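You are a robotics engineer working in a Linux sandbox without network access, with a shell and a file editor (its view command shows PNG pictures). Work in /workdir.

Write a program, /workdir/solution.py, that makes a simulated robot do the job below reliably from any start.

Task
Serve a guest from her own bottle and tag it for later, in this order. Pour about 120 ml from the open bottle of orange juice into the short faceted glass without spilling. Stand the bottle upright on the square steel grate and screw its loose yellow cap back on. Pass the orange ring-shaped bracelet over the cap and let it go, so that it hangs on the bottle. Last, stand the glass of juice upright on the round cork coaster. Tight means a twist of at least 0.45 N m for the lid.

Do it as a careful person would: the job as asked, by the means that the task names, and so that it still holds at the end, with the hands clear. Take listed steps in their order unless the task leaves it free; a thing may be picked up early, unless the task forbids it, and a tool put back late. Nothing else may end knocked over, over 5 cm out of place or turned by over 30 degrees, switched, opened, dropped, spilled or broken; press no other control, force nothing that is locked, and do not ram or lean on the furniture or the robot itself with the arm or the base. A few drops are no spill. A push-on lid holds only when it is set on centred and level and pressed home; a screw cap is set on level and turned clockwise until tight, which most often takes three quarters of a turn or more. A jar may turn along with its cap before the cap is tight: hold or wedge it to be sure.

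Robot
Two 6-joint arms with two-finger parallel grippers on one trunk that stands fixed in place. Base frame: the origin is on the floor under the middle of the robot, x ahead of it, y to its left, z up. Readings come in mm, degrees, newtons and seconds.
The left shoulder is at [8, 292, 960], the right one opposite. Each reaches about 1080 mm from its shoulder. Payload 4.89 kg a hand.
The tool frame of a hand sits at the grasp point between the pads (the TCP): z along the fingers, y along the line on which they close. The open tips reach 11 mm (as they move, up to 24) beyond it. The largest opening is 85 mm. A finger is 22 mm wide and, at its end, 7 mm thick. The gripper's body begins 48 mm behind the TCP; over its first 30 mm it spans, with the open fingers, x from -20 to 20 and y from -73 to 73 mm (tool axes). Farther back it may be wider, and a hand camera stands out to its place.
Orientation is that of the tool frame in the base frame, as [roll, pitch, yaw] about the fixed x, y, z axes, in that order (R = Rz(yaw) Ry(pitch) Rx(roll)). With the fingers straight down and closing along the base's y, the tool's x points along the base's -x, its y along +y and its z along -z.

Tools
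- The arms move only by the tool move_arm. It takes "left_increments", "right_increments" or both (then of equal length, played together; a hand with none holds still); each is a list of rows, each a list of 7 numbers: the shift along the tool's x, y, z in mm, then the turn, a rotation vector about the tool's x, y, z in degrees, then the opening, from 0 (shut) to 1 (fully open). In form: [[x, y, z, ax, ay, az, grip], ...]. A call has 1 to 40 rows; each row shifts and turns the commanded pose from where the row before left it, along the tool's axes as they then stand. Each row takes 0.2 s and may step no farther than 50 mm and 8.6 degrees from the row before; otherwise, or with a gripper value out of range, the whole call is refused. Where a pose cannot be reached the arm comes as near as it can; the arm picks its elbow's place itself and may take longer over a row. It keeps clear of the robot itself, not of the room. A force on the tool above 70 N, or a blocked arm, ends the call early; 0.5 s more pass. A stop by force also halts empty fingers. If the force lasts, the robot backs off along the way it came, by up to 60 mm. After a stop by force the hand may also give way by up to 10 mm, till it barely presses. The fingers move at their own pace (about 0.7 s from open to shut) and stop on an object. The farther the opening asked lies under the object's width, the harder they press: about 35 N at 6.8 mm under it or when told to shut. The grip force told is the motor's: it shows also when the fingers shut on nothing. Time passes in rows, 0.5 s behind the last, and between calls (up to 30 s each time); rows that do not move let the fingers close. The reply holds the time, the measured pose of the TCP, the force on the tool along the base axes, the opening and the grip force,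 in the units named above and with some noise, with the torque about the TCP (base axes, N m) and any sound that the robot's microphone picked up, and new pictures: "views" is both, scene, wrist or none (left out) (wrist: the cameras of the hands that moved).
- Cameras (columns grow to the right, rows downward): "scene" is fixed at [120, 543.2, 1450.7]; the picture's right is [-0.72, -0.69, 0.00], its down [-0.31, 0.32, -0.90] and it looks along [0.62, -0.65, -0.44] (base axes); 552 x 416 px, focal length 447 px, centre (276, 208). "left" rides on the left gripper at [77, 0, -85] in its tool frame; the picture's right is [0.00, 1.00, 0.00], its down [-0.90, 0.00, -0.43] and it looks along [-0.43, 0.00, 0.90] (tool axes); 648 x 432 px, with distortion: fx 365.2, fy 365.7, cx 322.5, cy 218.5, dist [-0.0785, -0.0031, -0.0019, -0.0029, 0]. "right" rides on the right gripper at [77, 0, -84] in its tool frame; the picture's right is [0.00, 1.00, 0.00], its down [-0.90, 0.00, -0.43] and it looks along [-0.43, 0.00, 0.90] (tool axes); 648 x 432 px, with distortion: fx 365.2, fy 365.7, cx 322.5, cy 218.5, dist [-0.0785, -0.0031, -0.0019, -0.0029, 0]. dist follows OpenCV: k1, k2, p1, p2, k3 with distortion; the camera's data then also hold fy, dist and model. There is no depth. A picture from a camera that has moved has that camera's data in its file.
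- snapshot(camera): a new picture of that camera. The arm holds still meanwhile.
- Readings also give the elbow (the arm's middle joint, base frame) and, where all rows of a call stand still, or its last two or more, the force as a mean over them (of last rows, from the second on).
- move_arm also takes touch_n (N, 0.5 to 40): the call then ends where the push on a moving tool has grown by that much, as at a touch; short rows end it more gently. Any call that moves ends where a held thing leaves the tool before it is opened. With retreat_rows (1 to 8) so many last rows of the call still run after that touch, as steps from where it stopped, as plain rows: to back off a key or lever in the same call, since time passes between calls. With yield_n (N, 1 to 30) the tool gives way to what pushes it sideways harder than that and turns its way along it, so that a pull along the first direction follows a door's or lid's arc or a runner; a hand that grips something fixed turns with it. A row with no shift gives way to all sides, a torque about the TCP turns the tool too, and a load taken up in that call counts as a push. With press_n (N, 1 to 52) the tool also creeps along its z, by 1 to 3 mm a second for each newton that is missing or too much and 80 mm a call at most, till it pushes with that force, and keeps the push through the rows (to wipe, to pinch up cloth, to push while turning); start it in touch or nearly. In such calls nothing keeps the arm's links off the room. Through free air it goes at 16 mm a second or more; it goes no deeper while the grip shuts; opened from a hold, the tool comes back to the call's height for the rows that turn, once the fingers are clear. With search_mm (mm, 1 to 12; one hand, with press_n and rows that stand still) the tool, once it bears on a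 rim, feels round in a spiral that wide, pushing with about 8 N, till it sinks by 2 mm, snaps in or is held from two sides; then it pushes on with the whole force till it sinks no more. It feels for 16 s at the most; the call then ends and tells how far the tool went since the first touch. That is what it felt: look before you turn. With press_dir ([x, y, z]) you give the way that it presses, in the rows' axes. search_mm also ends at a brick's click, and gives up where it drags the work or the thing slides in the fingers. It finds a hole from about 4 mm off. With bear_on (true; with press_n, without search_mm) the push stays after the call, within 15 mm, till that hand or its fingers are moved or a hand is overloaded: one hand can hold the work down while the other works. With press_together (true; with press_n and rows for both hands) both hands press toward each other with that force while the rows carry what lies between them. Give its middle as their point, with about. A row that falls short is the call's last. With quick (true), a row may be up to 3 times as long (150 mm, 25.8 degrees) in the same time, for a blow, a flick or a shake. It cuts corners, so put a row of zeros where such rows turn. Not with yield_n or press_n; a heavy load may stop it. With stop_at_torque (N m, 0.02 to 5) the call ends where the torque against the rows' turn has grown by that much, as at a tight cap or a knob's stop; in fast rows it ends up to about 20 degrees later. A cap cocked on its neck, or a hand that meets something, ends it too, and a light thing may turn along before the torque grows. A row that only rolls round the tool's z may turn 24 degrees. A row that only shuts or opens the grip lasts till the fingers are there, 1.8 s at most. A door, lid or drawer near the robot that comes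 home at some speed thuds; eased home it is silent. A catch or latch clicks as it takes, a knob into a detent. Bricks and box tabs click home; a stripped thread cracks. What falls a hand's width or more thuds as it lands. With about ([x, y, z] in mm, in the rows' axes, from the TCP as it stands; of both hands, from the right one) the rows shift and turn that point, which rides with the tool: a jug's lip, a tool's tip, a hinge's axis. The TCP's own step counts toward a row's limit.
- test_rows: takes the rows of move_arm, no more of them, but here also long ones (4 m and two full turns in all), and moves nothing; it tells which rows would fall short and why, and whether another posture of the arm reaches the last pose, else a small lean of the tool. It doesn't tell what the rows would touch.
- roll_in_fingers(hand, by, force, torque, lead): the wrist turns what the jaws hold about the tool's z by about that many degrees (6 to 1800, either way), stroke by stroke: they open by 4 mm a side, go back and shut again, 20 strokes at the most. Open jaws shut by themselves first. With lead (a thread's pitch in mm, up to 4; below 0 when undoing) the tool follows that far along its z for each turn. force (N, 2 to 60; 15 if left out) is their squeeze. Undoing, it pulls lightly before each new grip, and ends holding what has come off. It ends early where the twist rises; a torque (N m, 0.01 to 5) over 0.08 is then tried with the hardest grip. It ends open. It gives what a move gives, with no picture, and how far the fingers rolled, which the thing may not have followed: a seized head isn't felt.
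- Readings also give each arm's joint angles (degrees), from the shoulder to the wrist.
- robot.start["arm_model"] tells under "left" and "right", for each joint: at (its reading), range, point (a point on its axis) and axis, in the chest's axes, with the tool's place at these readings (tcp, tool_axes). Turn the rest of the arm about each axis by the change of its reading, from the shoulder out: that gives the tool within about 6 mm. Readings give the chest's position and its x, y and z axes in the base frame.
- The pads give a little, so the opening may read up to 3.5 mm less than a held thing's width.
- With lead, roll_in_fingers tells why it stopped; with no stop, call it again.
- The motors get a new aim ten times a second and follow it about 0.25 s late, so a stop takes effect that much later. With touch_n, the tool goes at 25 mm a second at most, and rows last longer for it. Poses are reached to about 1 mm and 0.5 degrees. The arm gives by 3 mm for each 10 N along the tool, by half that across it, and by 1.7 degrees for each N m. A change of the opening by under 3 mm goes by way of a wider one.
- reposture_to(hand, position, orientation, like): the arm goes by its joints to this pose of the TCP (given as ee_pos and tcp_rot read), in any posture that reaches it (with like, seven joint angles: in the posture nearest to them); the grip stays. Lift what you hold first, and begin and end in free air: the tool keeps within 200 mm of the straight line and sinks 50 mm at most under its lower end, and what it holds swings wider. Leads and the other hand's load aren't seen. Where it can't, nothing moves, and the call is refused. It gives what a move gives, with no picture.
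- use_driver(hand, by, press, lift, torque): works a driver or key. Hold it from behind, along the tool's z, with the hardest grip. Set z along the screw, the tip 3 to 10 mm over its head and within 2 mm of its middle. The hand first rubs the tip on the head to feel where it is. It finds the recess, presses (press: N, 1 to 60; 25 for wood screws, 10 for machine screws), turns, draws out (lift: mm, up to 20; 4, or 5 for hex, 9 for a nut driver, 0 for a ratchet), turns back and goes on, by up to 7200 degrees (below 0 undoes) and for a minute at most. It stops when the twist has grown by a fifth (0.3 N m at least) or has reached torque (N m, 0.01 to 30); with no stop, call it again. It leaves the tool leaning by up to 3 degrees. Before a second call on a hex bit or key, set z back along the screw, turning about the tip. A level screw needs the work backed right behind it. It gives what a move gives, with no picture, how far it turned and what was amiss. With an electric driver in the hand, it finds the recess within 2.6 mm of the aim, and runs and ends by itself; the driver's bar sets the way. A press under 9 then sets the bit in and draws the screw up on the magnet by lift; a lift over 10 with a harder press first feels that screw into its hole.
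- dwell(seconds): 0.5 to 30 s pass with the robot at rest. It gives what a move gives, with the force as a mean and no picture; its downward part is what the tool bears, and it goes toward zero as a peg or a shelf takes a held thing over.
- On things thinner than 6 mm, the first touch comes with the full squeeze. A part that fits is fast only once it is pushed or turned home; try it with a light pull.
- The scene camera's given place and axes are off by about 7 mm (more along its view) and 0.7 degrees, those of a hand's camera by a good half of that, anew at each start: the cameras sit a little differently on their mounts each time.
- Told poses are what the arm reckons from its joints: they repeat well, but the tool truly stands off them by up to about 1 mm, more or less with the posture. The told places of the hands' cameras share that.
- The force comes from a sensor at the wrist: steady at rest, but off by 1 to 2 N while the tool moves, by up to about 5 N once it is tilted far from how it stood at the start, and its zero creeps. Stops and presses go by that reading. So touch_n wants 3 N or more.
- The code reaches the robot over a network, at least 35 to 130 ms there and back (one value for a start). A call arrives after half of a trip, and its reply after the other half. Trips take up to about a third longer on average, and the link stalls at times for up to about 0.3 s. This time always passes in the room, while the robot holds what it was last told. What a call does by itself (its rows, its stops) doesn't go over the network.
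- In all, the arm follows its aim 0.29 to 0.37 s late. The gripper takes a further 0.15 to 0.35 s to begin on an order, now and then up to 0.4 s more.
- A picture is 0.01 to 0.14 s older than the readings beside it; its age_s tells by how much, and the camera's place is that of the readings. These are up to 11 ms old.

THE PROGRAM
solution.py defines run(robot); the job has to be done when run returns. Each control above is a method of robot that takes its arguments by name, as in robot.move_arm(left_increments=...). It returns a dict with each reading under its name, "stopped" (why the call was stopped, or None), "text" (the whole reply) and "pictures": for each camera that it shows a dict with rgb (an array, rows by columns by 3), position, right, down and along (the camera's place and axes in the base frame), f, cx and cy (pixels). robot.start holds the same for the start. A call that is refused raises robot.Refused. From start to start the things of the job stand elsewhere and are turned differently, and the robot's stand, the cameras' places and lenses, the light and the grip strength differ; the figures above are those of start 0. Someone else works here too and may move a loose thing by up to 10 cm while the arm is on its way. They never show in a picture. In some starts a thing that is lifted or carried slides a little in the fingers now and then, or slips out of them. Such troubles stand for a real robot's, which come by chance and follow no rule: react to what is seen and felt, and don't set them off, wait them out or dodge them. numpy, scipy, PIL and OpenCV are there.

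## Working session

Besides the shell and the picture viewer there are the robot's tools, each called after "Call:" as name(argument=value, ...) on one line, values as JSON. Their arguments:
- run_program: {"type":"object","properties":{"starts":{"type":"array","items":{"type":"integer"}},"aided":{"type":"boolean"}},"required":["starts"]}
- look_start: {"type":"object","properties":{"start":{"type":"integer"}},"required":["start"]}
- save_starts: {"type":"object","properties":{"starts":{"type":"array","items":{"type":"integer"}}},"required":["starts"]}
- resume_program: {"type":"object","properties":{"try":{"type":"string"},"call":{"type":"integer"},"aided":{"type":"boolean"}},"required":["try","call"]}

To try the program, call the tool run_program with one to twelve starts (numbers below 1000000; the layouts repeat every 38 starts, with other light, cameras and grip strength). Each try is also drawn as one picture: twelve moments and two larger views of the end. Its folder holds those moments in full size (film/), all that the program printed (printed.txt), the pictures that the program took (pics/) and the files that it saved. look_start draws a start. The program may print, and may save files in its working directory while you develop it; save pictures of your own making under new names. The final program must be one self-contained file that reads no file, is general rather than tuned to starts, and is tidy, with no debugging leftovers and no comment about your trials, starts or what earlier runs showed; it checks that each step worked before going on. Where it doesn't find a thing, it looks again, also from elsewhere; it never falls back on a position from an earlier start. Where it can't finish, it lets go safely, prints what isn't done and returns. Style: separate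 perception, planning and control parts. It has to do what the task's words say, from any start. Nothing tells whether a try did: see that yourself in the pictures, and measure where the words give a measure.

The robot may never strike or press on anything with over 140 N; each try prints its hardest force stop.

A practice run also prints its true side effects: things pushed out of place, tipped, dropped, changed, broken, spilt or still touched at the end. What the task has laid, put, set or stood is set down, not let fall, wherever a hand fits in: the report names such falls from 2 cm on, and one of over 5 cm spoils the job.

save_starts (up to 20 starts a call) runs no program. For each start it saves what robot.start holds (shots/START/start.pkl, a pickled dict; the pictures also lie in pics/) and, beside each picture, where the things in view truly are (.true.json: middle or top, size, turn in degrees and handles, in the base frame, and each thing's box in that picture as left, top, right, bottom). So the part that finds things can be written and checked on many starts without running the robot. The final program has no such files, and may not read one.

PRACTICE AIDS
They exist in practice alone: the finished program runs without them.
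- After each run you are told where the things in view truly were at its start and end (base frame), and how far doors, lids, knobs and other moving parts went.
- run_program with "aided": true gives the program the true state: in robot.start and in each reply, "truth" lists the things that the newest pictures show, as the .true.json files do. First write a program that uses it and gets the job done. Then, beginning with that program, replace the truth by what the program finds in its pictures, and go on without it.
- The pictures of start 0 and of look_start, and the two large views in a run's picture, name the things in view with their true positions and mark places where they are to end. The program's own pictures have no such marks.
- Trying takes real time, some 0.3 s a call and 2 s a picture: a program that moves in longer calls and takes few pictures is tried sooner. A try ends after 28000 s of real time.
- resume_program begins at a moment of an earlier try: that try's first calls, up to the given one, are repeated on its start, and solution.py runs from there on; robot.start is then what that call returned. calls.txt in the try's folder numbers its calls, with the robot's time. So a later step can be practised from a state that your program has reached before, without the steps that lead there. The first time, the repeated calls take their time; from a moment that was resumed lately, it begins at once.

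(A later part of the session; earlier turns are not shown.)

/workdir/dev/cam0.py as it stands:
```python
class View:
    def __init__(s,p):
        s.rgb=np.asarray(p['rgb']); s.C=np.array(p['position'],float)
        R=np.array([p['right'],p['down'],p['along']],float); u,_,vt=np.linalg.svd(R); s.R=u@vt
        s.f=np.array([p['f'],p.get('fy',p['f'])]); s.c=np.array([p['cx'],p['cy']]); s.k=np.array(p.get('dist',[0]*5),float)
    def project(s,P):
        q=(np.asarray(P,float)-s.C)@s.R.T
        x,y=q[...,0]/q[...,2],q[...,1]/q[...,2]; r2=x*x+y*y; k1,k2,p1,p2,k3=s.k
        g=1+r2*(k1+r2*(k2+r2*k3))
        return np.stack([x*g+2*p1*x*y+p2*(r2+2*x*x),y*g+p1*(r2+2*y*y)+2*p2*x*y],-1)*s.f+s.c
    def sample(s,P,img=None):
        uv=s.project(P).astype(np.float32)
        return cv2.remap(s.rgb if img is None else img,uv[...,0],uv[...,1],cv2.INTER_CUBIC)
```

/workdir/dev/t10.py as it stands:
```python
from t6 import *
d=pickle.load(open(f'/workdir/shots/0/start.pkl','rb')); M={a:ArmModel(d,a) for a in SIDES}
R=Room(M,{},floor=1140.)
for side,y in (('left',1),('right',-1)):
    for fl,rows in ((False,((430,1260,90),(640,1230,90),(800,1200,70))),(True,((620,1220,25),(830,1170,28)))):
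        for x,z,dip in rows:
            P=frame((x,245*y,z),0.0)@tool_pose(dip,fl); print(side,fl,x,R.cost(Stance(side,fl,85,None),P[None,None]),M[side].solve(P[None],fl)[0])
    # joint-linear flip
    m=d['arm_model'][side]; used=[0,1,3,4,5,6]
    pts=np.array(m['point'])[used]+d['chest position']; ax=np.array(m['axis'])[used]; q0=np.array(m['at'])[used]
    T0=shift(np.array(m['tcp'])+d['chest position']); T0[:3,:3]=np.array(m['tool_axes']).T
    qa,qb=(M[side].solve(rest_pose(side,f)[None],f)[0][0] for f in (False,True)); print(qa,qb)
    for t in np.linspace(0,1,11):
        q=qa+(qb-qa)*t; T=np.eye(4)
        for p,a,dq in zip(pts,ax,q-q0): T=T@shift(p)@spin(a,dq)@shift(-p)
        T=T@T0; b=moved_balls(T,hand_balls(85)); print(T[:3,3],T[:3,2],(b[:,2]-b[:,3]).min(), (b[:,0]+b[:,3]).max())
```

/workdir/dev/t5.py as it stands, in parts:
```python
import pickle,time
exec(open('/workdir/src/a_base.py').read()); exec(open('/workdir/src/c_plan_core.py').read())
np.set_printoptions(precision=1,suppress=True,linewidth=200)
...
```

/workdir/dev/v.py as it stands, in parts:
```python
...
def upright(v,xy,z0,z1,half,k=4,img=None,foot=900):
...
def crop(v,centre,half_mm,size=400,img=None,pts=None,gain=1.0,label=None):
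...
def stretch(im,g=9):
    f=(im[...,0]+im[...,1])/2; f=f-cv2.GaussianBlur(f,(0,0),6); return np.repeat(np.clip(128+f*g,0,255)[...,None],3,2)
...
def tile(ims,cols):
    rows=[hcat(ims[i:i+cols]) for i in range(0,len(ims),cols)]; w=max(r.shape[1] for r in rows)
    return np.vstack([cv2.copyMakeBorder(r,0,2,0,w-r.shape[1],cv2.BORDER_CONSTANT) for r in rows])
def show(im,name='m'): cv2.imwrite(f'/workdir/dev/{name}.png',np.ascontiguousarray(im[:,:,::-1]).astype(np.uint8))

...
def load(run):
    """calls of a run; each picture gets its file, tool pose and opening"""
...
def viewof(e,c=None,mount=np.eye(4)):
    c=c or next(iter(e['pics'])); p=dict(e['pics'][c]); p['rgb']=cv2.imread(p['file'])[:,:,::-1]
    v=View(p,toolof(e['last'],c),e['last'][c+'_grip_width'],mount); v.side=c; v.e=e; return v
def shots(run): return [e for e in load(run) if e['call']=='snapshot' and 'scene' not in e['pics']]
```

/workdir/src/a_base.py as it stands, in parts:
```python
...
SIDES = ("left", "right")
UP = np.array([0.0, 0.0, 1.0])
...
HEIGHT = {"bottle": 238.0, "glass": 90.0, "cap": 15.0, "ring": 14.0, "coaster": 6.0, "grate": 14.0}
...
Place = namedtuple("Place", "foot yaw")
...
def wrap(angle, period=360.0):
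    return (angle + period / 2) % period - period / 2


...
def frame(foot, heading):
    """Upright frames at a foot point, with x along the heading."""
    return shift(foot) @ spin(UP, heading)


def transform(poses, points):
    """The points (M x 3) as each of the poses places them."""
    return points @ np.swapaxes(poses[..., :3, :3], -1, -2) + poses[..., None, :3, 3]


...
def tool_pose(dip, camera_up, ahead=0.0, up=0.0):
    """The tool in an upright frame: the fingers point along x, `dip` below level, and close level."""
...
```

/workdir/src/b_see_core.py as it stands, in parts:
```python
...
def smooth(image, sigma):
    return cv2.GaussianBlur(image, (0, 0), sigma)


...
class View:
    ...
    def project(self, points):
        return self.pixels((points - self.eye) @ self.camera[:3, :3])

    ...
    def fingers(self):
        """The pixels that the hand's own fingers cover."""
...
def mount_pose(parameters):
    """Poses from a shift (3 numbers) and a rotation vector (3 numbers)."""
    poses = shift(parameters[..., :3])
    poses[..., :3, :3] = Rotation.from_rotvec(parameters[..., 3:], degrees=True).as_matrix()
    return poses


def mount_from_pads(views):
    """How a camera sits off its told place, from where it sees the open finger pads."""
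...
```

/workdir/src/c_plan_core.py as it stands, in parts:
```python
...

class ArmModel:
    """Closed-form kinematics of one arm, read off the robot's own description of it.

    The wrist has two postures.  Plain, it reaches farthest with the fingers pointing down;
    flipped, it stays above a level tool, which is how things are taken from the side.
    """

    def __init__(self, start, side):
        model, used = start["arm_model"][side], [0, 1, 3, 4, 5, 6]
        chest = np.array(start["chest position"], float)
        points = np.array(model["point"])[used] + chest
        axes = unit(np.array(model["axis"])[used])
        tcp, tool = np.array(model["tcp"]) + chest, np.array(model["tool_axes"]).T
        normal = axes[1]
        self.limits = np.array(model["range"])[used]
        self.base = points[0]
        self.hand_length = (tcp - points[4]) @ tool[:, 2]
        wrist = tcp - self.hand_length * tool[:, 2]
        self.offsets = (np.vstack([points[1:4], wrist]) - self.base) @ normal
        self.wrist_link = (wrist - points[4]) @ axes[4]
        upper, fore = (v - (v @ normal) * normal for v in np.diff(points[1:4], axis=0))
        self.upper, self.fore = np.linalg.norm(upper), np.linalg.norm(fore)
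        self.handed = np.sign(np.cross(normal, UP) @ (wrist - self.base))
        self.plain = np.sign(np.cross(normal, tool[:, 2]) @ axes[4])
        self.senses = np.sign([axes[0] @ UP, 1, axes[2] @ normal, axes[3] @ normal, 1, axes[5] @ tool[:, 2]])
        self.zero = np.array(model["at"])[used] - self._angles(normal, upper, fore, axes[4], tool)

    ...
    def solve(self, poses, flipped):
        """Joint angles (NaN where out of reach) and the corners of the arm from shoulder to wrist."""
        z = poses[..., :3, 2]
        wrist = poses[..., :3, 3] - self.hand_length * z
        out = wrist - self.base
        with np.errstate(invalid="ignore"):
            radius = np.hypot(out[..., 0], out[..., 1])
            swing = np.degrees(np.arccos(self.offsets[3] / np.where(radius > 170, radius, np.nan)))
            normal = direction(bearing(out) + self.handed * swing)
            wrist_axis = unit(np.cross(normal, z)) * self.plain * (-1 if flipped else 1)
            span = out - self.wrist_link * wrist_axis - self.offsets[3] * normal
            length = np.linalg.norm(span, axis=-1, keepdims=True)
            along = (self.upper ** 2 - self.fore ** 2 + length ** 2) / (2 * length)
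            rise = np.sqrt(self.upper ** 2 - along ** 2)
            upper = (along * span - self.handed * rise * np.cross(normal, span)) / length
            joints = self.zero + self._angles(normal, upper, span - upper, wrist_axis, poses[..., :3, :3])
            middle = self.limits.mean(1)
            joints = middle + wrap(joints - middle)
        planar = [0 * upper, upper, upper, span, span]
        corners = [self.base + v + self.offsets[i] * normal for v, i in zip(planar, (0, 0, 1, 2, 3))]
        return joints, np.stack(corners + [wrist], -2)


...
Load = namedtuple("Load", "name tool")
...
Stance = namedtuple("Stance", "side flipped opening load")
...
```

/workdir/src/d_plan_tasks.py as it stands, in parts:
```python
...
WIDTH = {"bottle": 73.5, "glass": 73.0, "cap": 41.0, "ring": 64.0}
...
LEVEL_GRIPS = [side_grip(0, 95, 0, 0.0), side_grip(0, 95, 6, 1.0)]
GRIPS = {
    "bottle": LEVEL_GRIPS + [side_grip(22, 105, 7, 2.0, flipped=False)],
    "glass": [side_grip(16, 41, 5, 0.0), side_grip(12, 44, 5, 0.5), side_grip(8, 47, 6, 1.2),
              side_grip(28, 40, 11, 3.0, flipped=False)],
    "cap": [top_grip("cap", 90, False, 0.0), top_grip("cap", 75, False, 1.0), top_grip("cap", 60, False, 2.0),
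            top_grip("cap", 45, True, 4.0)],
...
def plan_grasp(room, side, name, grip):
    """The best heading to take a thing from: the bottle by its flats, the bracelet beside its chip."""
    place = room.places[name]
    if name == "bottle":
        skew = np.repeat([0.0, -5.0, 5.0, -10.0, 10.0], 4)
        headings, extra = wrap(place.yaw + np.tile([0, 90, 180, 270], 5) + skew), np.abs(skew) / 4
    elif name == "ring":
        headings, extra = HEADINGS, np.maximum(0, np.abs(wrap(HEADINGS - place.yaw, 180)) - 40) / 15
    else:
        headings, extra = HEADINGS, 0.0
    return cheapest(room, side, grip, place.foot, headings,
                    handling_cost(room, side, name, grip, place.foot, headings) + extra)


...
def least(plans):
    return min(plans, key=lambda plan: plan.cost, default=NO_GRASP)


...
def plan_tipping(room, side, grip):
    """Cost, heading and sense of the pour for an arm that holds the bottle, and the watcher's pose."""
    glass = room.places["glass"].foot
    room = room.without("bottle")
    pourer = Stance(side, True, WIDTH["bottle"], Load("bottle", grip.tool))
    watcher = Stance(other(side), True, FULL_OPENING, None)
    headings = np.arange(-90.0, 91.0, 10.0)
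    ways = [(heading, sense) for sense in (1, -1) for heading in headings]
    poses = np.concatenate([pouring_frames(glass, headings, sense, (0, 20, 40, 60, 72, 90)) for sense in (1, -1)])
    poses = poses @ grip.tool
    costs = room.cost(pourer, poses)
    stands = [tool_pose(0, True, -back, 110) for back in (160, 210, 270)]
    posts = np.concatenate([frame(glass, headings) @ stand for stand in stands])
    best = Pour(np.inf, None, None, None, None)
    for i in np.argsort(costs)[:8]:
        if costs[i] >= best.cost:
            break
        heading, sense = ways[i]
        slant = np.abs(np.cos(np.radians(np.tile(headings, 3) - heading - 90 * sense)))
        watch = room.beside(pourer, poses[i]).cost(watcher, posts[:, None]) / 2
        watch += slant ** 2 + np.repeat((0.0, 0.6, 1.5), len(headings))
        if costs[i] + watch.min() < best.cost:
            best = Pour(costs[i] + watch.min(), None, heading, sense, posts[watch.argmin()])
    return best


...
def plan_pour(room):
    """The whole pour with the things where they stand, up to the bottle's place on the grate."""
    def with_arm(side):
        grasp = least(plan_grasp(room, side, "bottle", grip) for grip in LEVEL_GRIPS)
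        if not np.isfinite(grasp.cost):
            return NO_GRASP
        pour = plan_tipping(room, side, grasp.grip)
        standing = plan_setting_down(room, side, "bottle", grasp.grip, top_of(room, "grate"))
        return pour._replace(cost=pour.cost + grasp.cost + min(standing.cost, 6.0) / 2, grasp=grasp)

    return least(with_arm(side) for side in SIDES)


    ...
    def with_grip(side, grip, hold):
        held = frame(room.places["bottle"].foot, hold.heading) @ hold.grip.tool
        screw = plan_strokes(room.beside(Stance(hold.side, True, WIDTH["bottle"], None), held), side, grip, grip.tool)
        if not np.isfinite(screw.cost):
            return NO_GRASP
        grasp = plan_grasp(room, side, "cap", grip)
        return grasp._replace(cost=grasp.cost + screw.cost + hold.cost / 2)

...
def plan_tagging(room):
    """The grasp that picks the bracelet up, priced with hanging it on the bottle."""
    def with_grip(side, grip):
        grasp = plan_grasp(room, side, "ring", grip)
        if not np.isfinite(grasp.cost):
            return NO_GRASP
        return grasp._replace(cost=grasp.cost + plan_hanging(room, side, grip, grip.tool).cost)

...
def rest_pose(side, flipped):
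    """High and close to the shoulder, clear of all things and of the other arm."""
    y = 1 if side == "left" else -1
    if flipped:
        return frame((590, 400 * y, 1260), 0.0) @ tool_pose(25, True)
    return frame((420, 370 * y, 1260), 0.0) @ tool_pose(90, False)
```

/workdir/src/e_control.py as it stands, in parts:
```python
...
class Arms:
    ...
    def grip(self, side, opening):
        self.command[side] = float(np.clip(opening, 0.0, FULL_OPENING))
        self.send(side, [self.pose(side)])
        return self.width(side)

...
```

```bash
cd /workdir; python - <<'E'
p='src/d_plan_tasks.py'; s=open(p).read()
s=s.replace('''        return frame((590, 400 * y, 1260), 0.0) @ tool_pose(25, True)
    return frame((420, 370 * y, 1260), 0.0) @ tool_pose(90, False)
''','''        return frame((560, 420 * y, 1280), 25.0 * y) @ tool_pose(20, True)
    return frame((360, 320 * y, 1290), 0.0) @ tool_pose(90, False)
''')
s=s.replace('''        skew = np.repeat([0.0, -5.0, 5.0, -10.0, 10.0], 4)
        headings, extra = wrap(place.yaw + np.tile([0, 90, 180, 270], 5) + skew), np.abs(skew) / 4
''','''        skew = np.repeat(np.arange(-15.0, 16.0, 5.0), 4)
        headings, extra = wrap(place.yaw + np.tile([0, 90, 180, 270], 7) + skew), (skew / 7) ** 2
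''')
s=s.replace('''    pourer = Stance(side, True, WIDTH["bottle"], Load("bottle", grip.tool))''','''    pourer = Stance(side, grip.flipped, WIDTH["bottle"], Load("bottle", grip.tool))''')
s=s.replace('''    def with_arm(side):
        grasp = least(plan_grasp(room, side, "bottle", grip) for grip in LEVEL_GRIPS)
''','''    def with_grip(side, grip):
        grasp = plan_grasp(room, side, "bottle", grip)
''')
s=s.replace('''    return least(with_arm(side) for side in SIDES)
''','''    return least(with_grip(side, grip) for side in SIDES for grip in GRIPS["bottle"])
''')
open(p,'w').write(s)
p='src/c_plan_core.py'; s=open(p).read()
s=s.replace('''        self.limits = np.array(model["range"])[used]
''','''        self.limits = np.array(model["range"])[used]
        self.middle = self.limits.mean(1)
        self.limits[0, 0] = OUTWARD_SWING[side]
''')
s=s.replace('''            middle = self.limits.mean(1)
            joints = middle + wrap(joints - middle)
''','''            joints = self.middle + wrap(joints - self.middle)
''')
s=s.replace('''

class ArmModel:''','''
# The shoulders are level with the counter, which curves round to the left one: a wider outward
# swing than this would bring a shoulder's housing against its edge.
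OUTWARD_SWING = {"left": -20.0, "right": -45.0}


class ArmModel:''')
open(p,'w').write(s)
E
cd dev; python t10.py | sed -n 6,17p;  python t6.py | cut -c1-170 | awk '{print}' | grep -E "NONE|relay|c[4-9]\.|inf"
```

```text
[ -6.7 -22.4  85.2  62.8  90.   -6.6] [  -7.6   -9.5   88.2  -32.2 -106.3    6.1]
[ 360.  320. 1290.] [-0. -0. -1.] 1279.4380794654087 415.0382888661243
[ 338.   236.  1282.9] [-0.1 -0.4 -0.9] 1255.64535958481 408.79286795427277
[ 328.1  162.8 1308.1] [-0.2 -0.7 -0.7] 1268.6321133136764 414.1590840807231
[ 341.5  110.4 1353.2] [-0.2 -0.9 -0.4] 1308.2553504208522 420.01197803340614
[ 381.4   85.5 1401.1] [-0.  -1.  -0.1] 1349.9407620677655 438.60301100358754
[ 441.9   91.2 1435.1] [ 0.2 -1.   0.1] 1375.120490137144 493.924993805049
[ 509.7  126.  1443.4] [ 0.5 -0.8  0.2] 1363.3374378603103 554.8872840763632
[ 567.9  184.9 1422.7] [ 0.8 -0.6  0.2] 1348.2854545049352 604.9405984618352
[ 600.7  260.  1378.8] [ 1.  -0.3  0. ] 1321.2090920956464 623.5927198047115
[ 598.4  341.6 1325.5] [ 1.   0.1 -0.2] 1286.1990061026725 614.0923152313014
[ 560.   420.  1279.9] [ 0.9  0.4 -0.3] 1259.1863250559384 591.3646047688821
 0 pour l d0 h-12 c3.7 | h30 s-1 c5.1 relay c2.1 [850.  60. 900.] -> r d0 h-2 c0.6 || cap[ 744 -116] r d90 h25 c0.5 ring r d90 h30 c0.3 glass l d16 h-50 c0.1 0.8s
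 1 pour NONE relay c8.4 [730.  60. 900.] -> r d0 h11 c0.2 || cap[716 -64] r d60 h30 c8.5 ring r d48 h10 c2.0 glass l d16 h-30 c0.0 0.4s
 4 pour NONE relay c2.9 [910. 120. 900.] -> r d0 h18 c0.0 || cap[ 796 -160] r d75 h90 c4.0 ring r d75 h15 c0.5 glass l d16 h-20 c0.0 0.5s
 7 pour NONE relay c7.1 [940. 150. 900.] -> r d0 h-15 c2.0 || cap[776  18] r d60 h80 c5.4 ring r d60 h30 c1.1 glass l d16 h-40 c0.2 1.0s
17 pour NONE relay c2.7 [880.   0. 900.] -> l d0 h28 c1.0 || cap[742  36] l d75 h-155 c3.4 ring r d90 h55 c0.1 glass l d16 h-35 c0.1 1.8s
20 pour l d0 h-45 c0.1 | h10 s-1 c1.7 || cap[750 -94] r d90 h25 c0.5 ring r d48 h-10 c2.1 glass l d28 h-35 c6.5 0.5s
21 pour r d0 h10 c0.1 | h0 s1 c1.4 || cap[ 566 -100] l d90 h-45 c0.5 ring r d75 h0 c0.5 glass l d28 h25 c6.6 0.6s
23 pour r d0 h-12 c6.0 | h30 s1 c7.3 relay c5.9 [ 850. -150.  900.] || cap[ 694 -114] r d75 h25 c3.0 ring r d75 h5 c0.5 glass r d16 h25 c0.1 1.4s
29 pour l d0 h-59 c1.3 | h10 s-1 c3.3 || cap[ 776 -140] l d60 h-40 c5.3 ring r d38 h-30 c4.7 glass l d12 h-10 c2.9 0.2s
30 pour NONE relay c3.0 [910.  30. 900.] -> r d0 h-37 c0.2 || cap[ 700 -216] r d90 h105 c1.3 ring r d90 h20 c0.4 glass l d16 h-25 c0.0 0.6s
```

```bash
cd /workdir/dev; cat > t12.py <<'E'
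from v import *
ims=[]
for s in (4,9):
    S=shots(f'008_start{s}')
    for i in (0,1,2,3,4,7):
        v=viewof(S[i]); im=v.rgb.astype(np.uint8)
        ims.append(cv2.resize(im if i%5>2 else im[::-1,::-1],None,fx=0.75,fy=0.75,interpolation=cv2.INTER_AREA))
show(tile(ims,3))
E
python t12.py
```

```text
(no output)
```

View /workdir/dev/m.png

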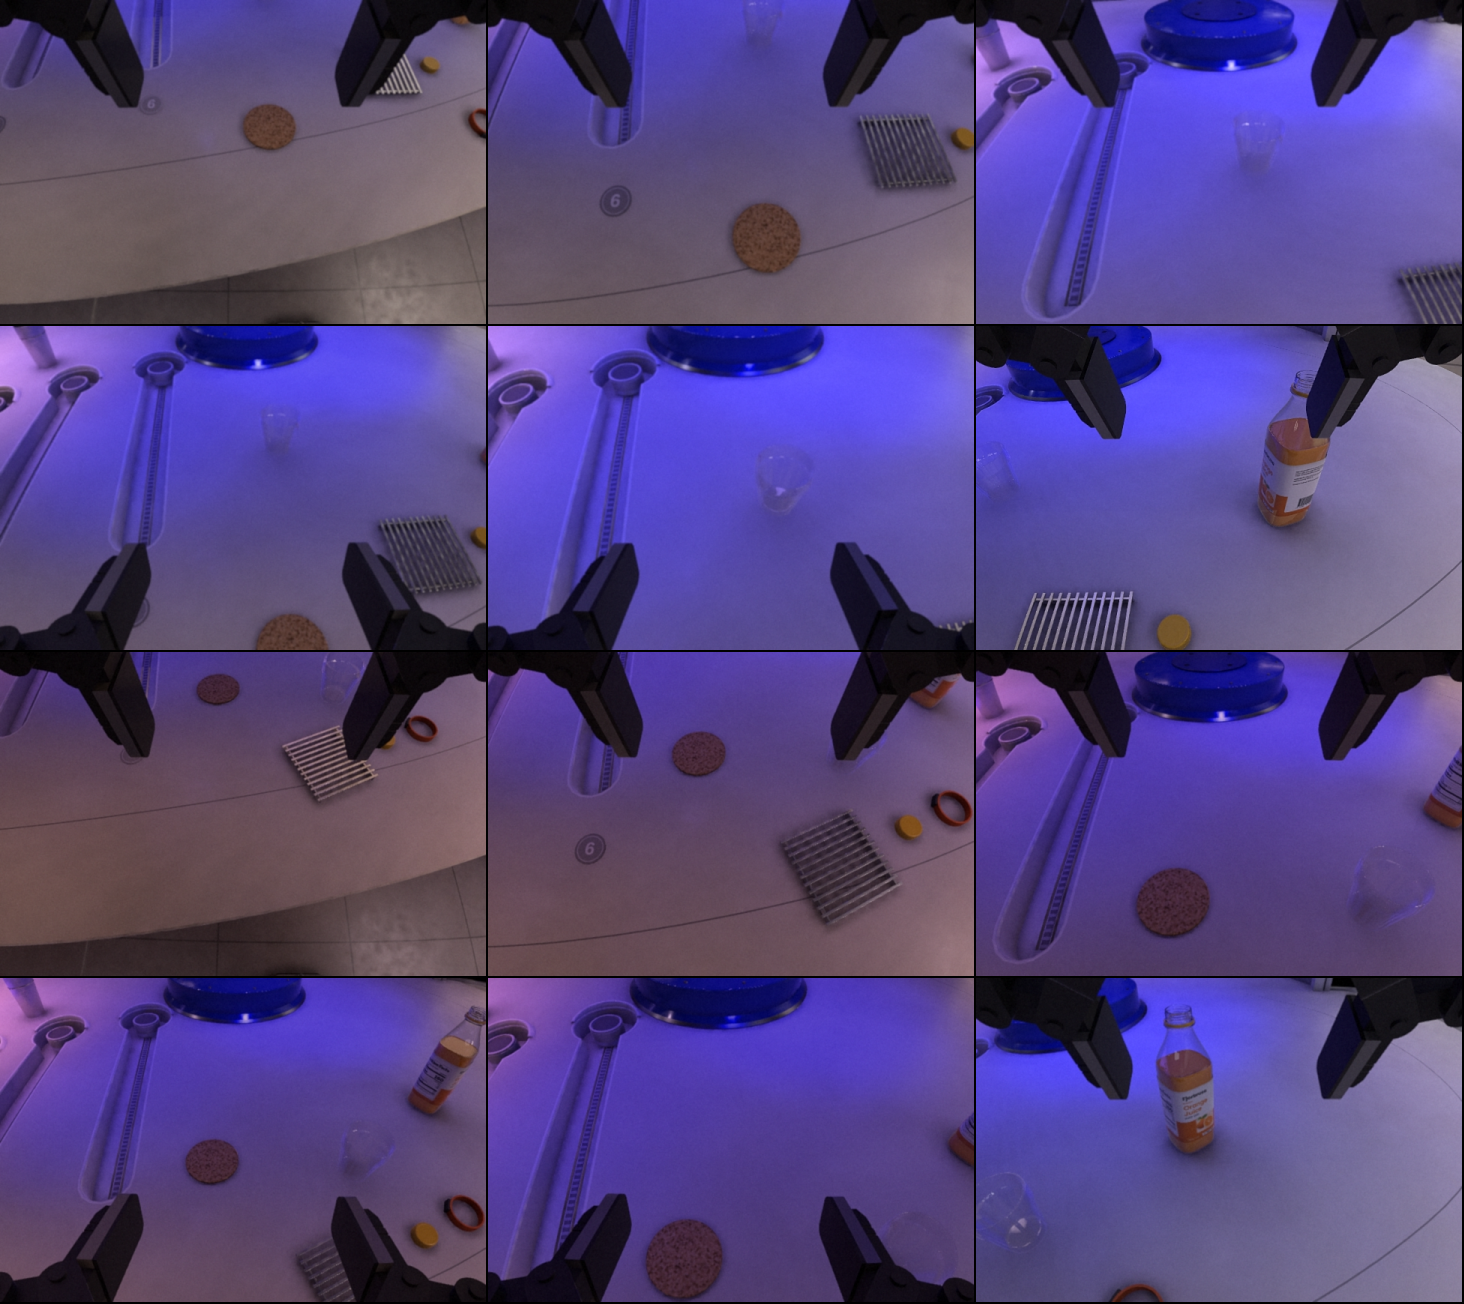

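```bash
cd /workdir/dev; cat >> v.py <<'E'
def feet(e):
    out={}
    for n,t in e['known'].items():
        if n in HEIGHT: out[n]=Place(np.array([*t['centre'][:2],t['foot_top_z'][0]]),t['yaw']+(90 if n=='ring' else 0))
    return out
def mounts(run):
    S=shots(run); out={}
    for c in SIDES:
        vs=[viewof(e) for e in S if c in e['pics'] and e['last'][c+'_grip_width']>84.5][:5]
        if vs: out[c]=mount_from_pads(vs)
    return out
def views(run):
    import os
    f=f'/workdir/runs/{run}/mounts.pkl'
    if not os.path.exists(f): pickle.dump(mounts(run),open(f,'wb'))
    M=pickle.load(open(f,'rb'))
    return [viewof(e,None,mount_pose(M[next(iter(e['pics']))])) for e in shots(run)]
def visible(v,p,m=30):
    u,w=v.project(np.asarray(p,float)); return m<u<648-m and m<w<432-m and not v.fingers()[int(w),int(u)]
E
cat > t12.py <<'E'
from v import *
ims=[]
for s in (0,2,4,5,7,8,9,10):
    V=views(f'008_start{s}'); g=feet(V[-1].e)['glass'].foot
    k=0
    for i,v in enumerate(V):
        if visible(v,g+45*UP,45) and k<4:
            k+=1; ims.append(crop(v,g+45*UP,75,250,img=stretch(v.rgb,12),label=f'{s}/{i} d{np.linalg.norm(v.eye-g):.0f}'))
show(tile(ims,6))
E
python t12.py
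```

```text
(no output)
```

View /workdir/dev/m.png

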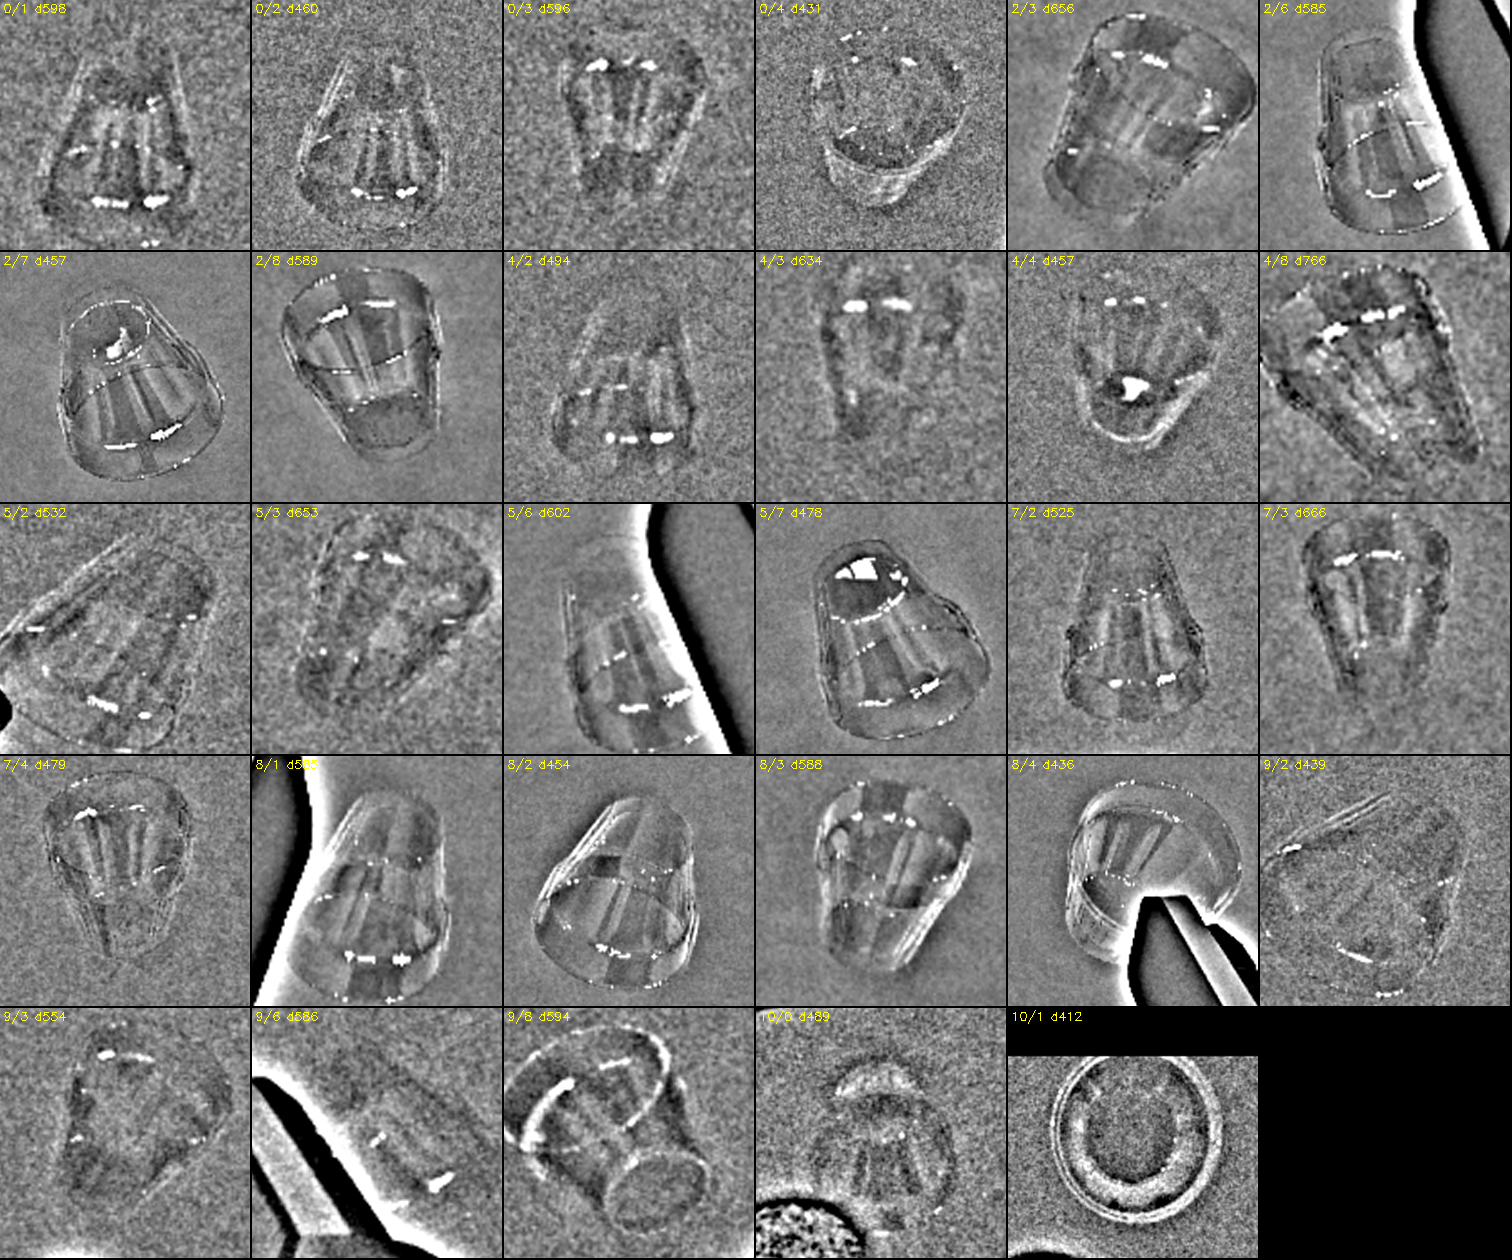

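```bash
cd /workdir/dev; cat > t12.py <<'E'
from v import *
ims=[]
for s in (0,2,4,5,7,8,9,10):
    V=views(f'008_start{s}'); g=feet(V[-1].e)['glass'].foot
    k=0
    for i,v in enumerate(V):
        if visible(v,g+45*UP,45) and k<3:
            k+=1
            f=np.log(smooth(v.rgb,1.3)+8); small=cv2.resize(v.rgb.astype(np.uint8),None,fx=.25,fy=.25,interpolation=cv2.INTER_AREA)
            bg=np.log(smooth(cv2.resize(cv2.medianBlur(small,31).astype(np.float32),(648,432)),8)+8)
            ims.append(crop(v,g+45*UP,95,250,img=128+(f-bg)*900,label=f'{s}/{i} d{np.linalg.norm(v.eye-g):.0f}'))
show(tile(ims,6))
E
python t12.py
```

```text
(no output)
```

View /workdir/dev/m.png

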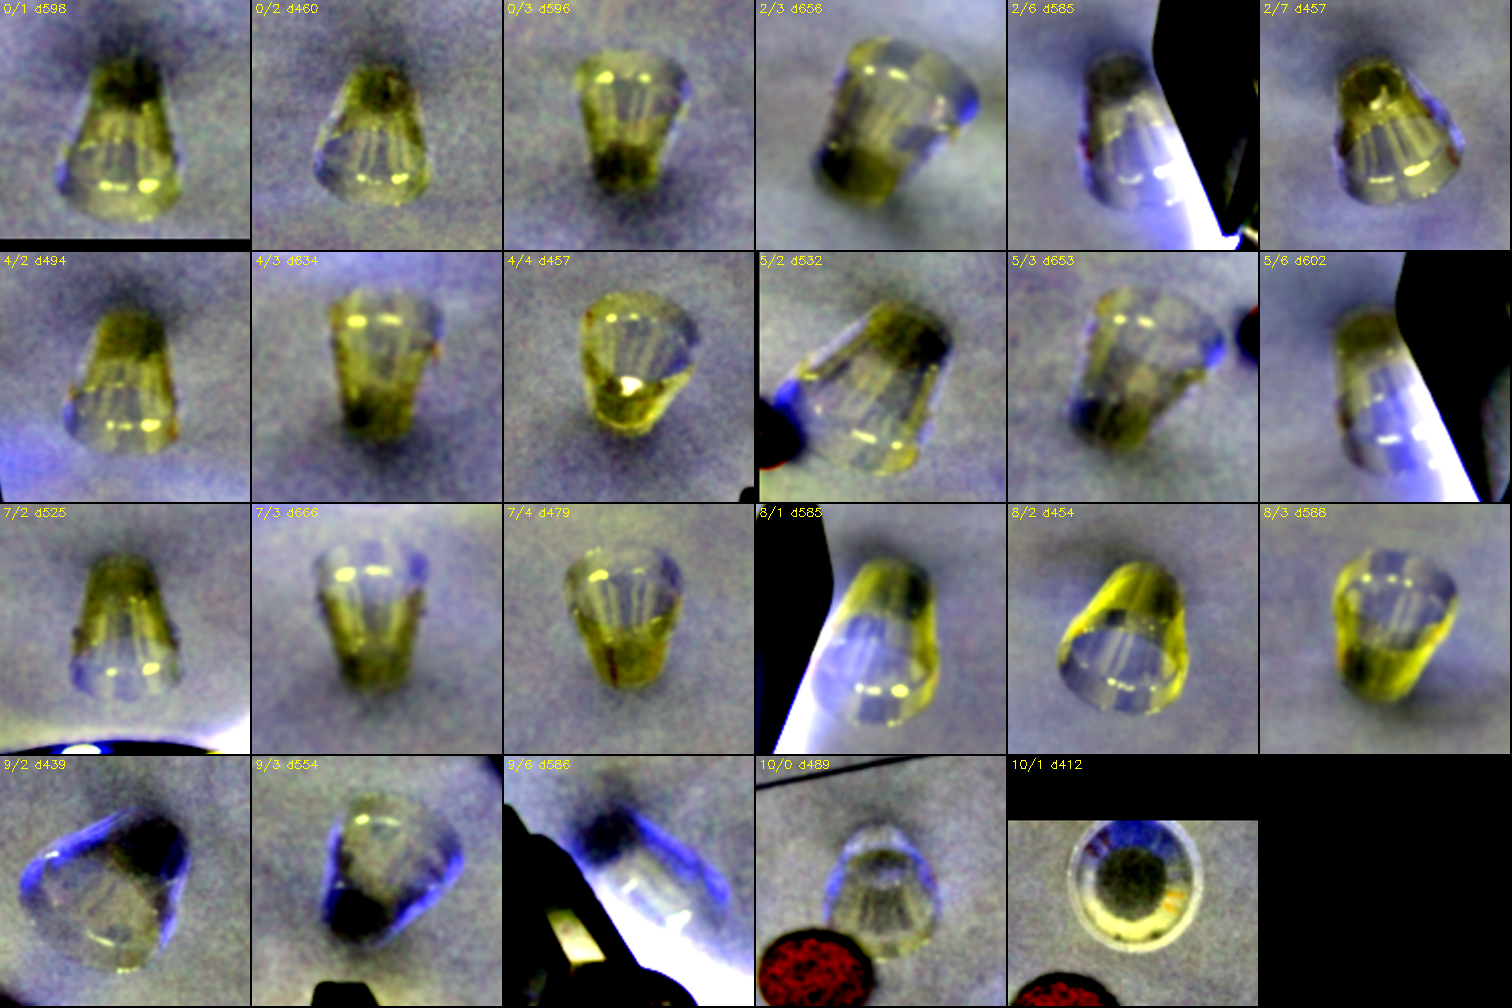

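```bash
cd /workdir/dev; cat > t12.py <<'E'
from v import *
def plane(v,F,z,half=60,k=3):
    a,b=np.meshgrid(np.arange(-half,half,1/k),np.arange(half,-half,-1/k)); P=transform(F,np.stack([a,b,0*a+z],-1).reshape(-1,3)).reshape(a.shape+(3,))
    u,w=v.project(P); im=cv2.remap(np.clip(v.rgb*1.5,0,255).astype(np.uint8),u.astype(np.float32),w.astype(np.float32),cv2.INTER_CUBIC)
    t=np.radians(np.arange(0,360,3.)); 
    for x,y in zip(np.sign(np.cos(t))*12+25*np.cos(t),np.sign(np.sin(t))*12+25*np.sin(t)): cv2.circle(im,(int((x+half)*k),int((half-y)*k)),0,(0,255,0),-1)
    return im
ims=[]
for s in (10,2,8):
    V=views(f'008_start{s}'); p=feet(V[-1].e)['bottle']
    v=min([v for v in V if visible(v,p.foot,30) and visible(v,p.foot+150*UP,30)],key=lambda v:np.linalg.norm(v.eye-p.foot)/v.eye[2])
    ims+=[plane(v,frame(*p),z) for z in (2,128,150)]+[upright(v,p.foot,-50,280,60,k=1.1,img=np.clip(v.rgb*1.5,0,255))]
show(tile(ims,4))
E
python t12.py
```

```text
(no output)
```

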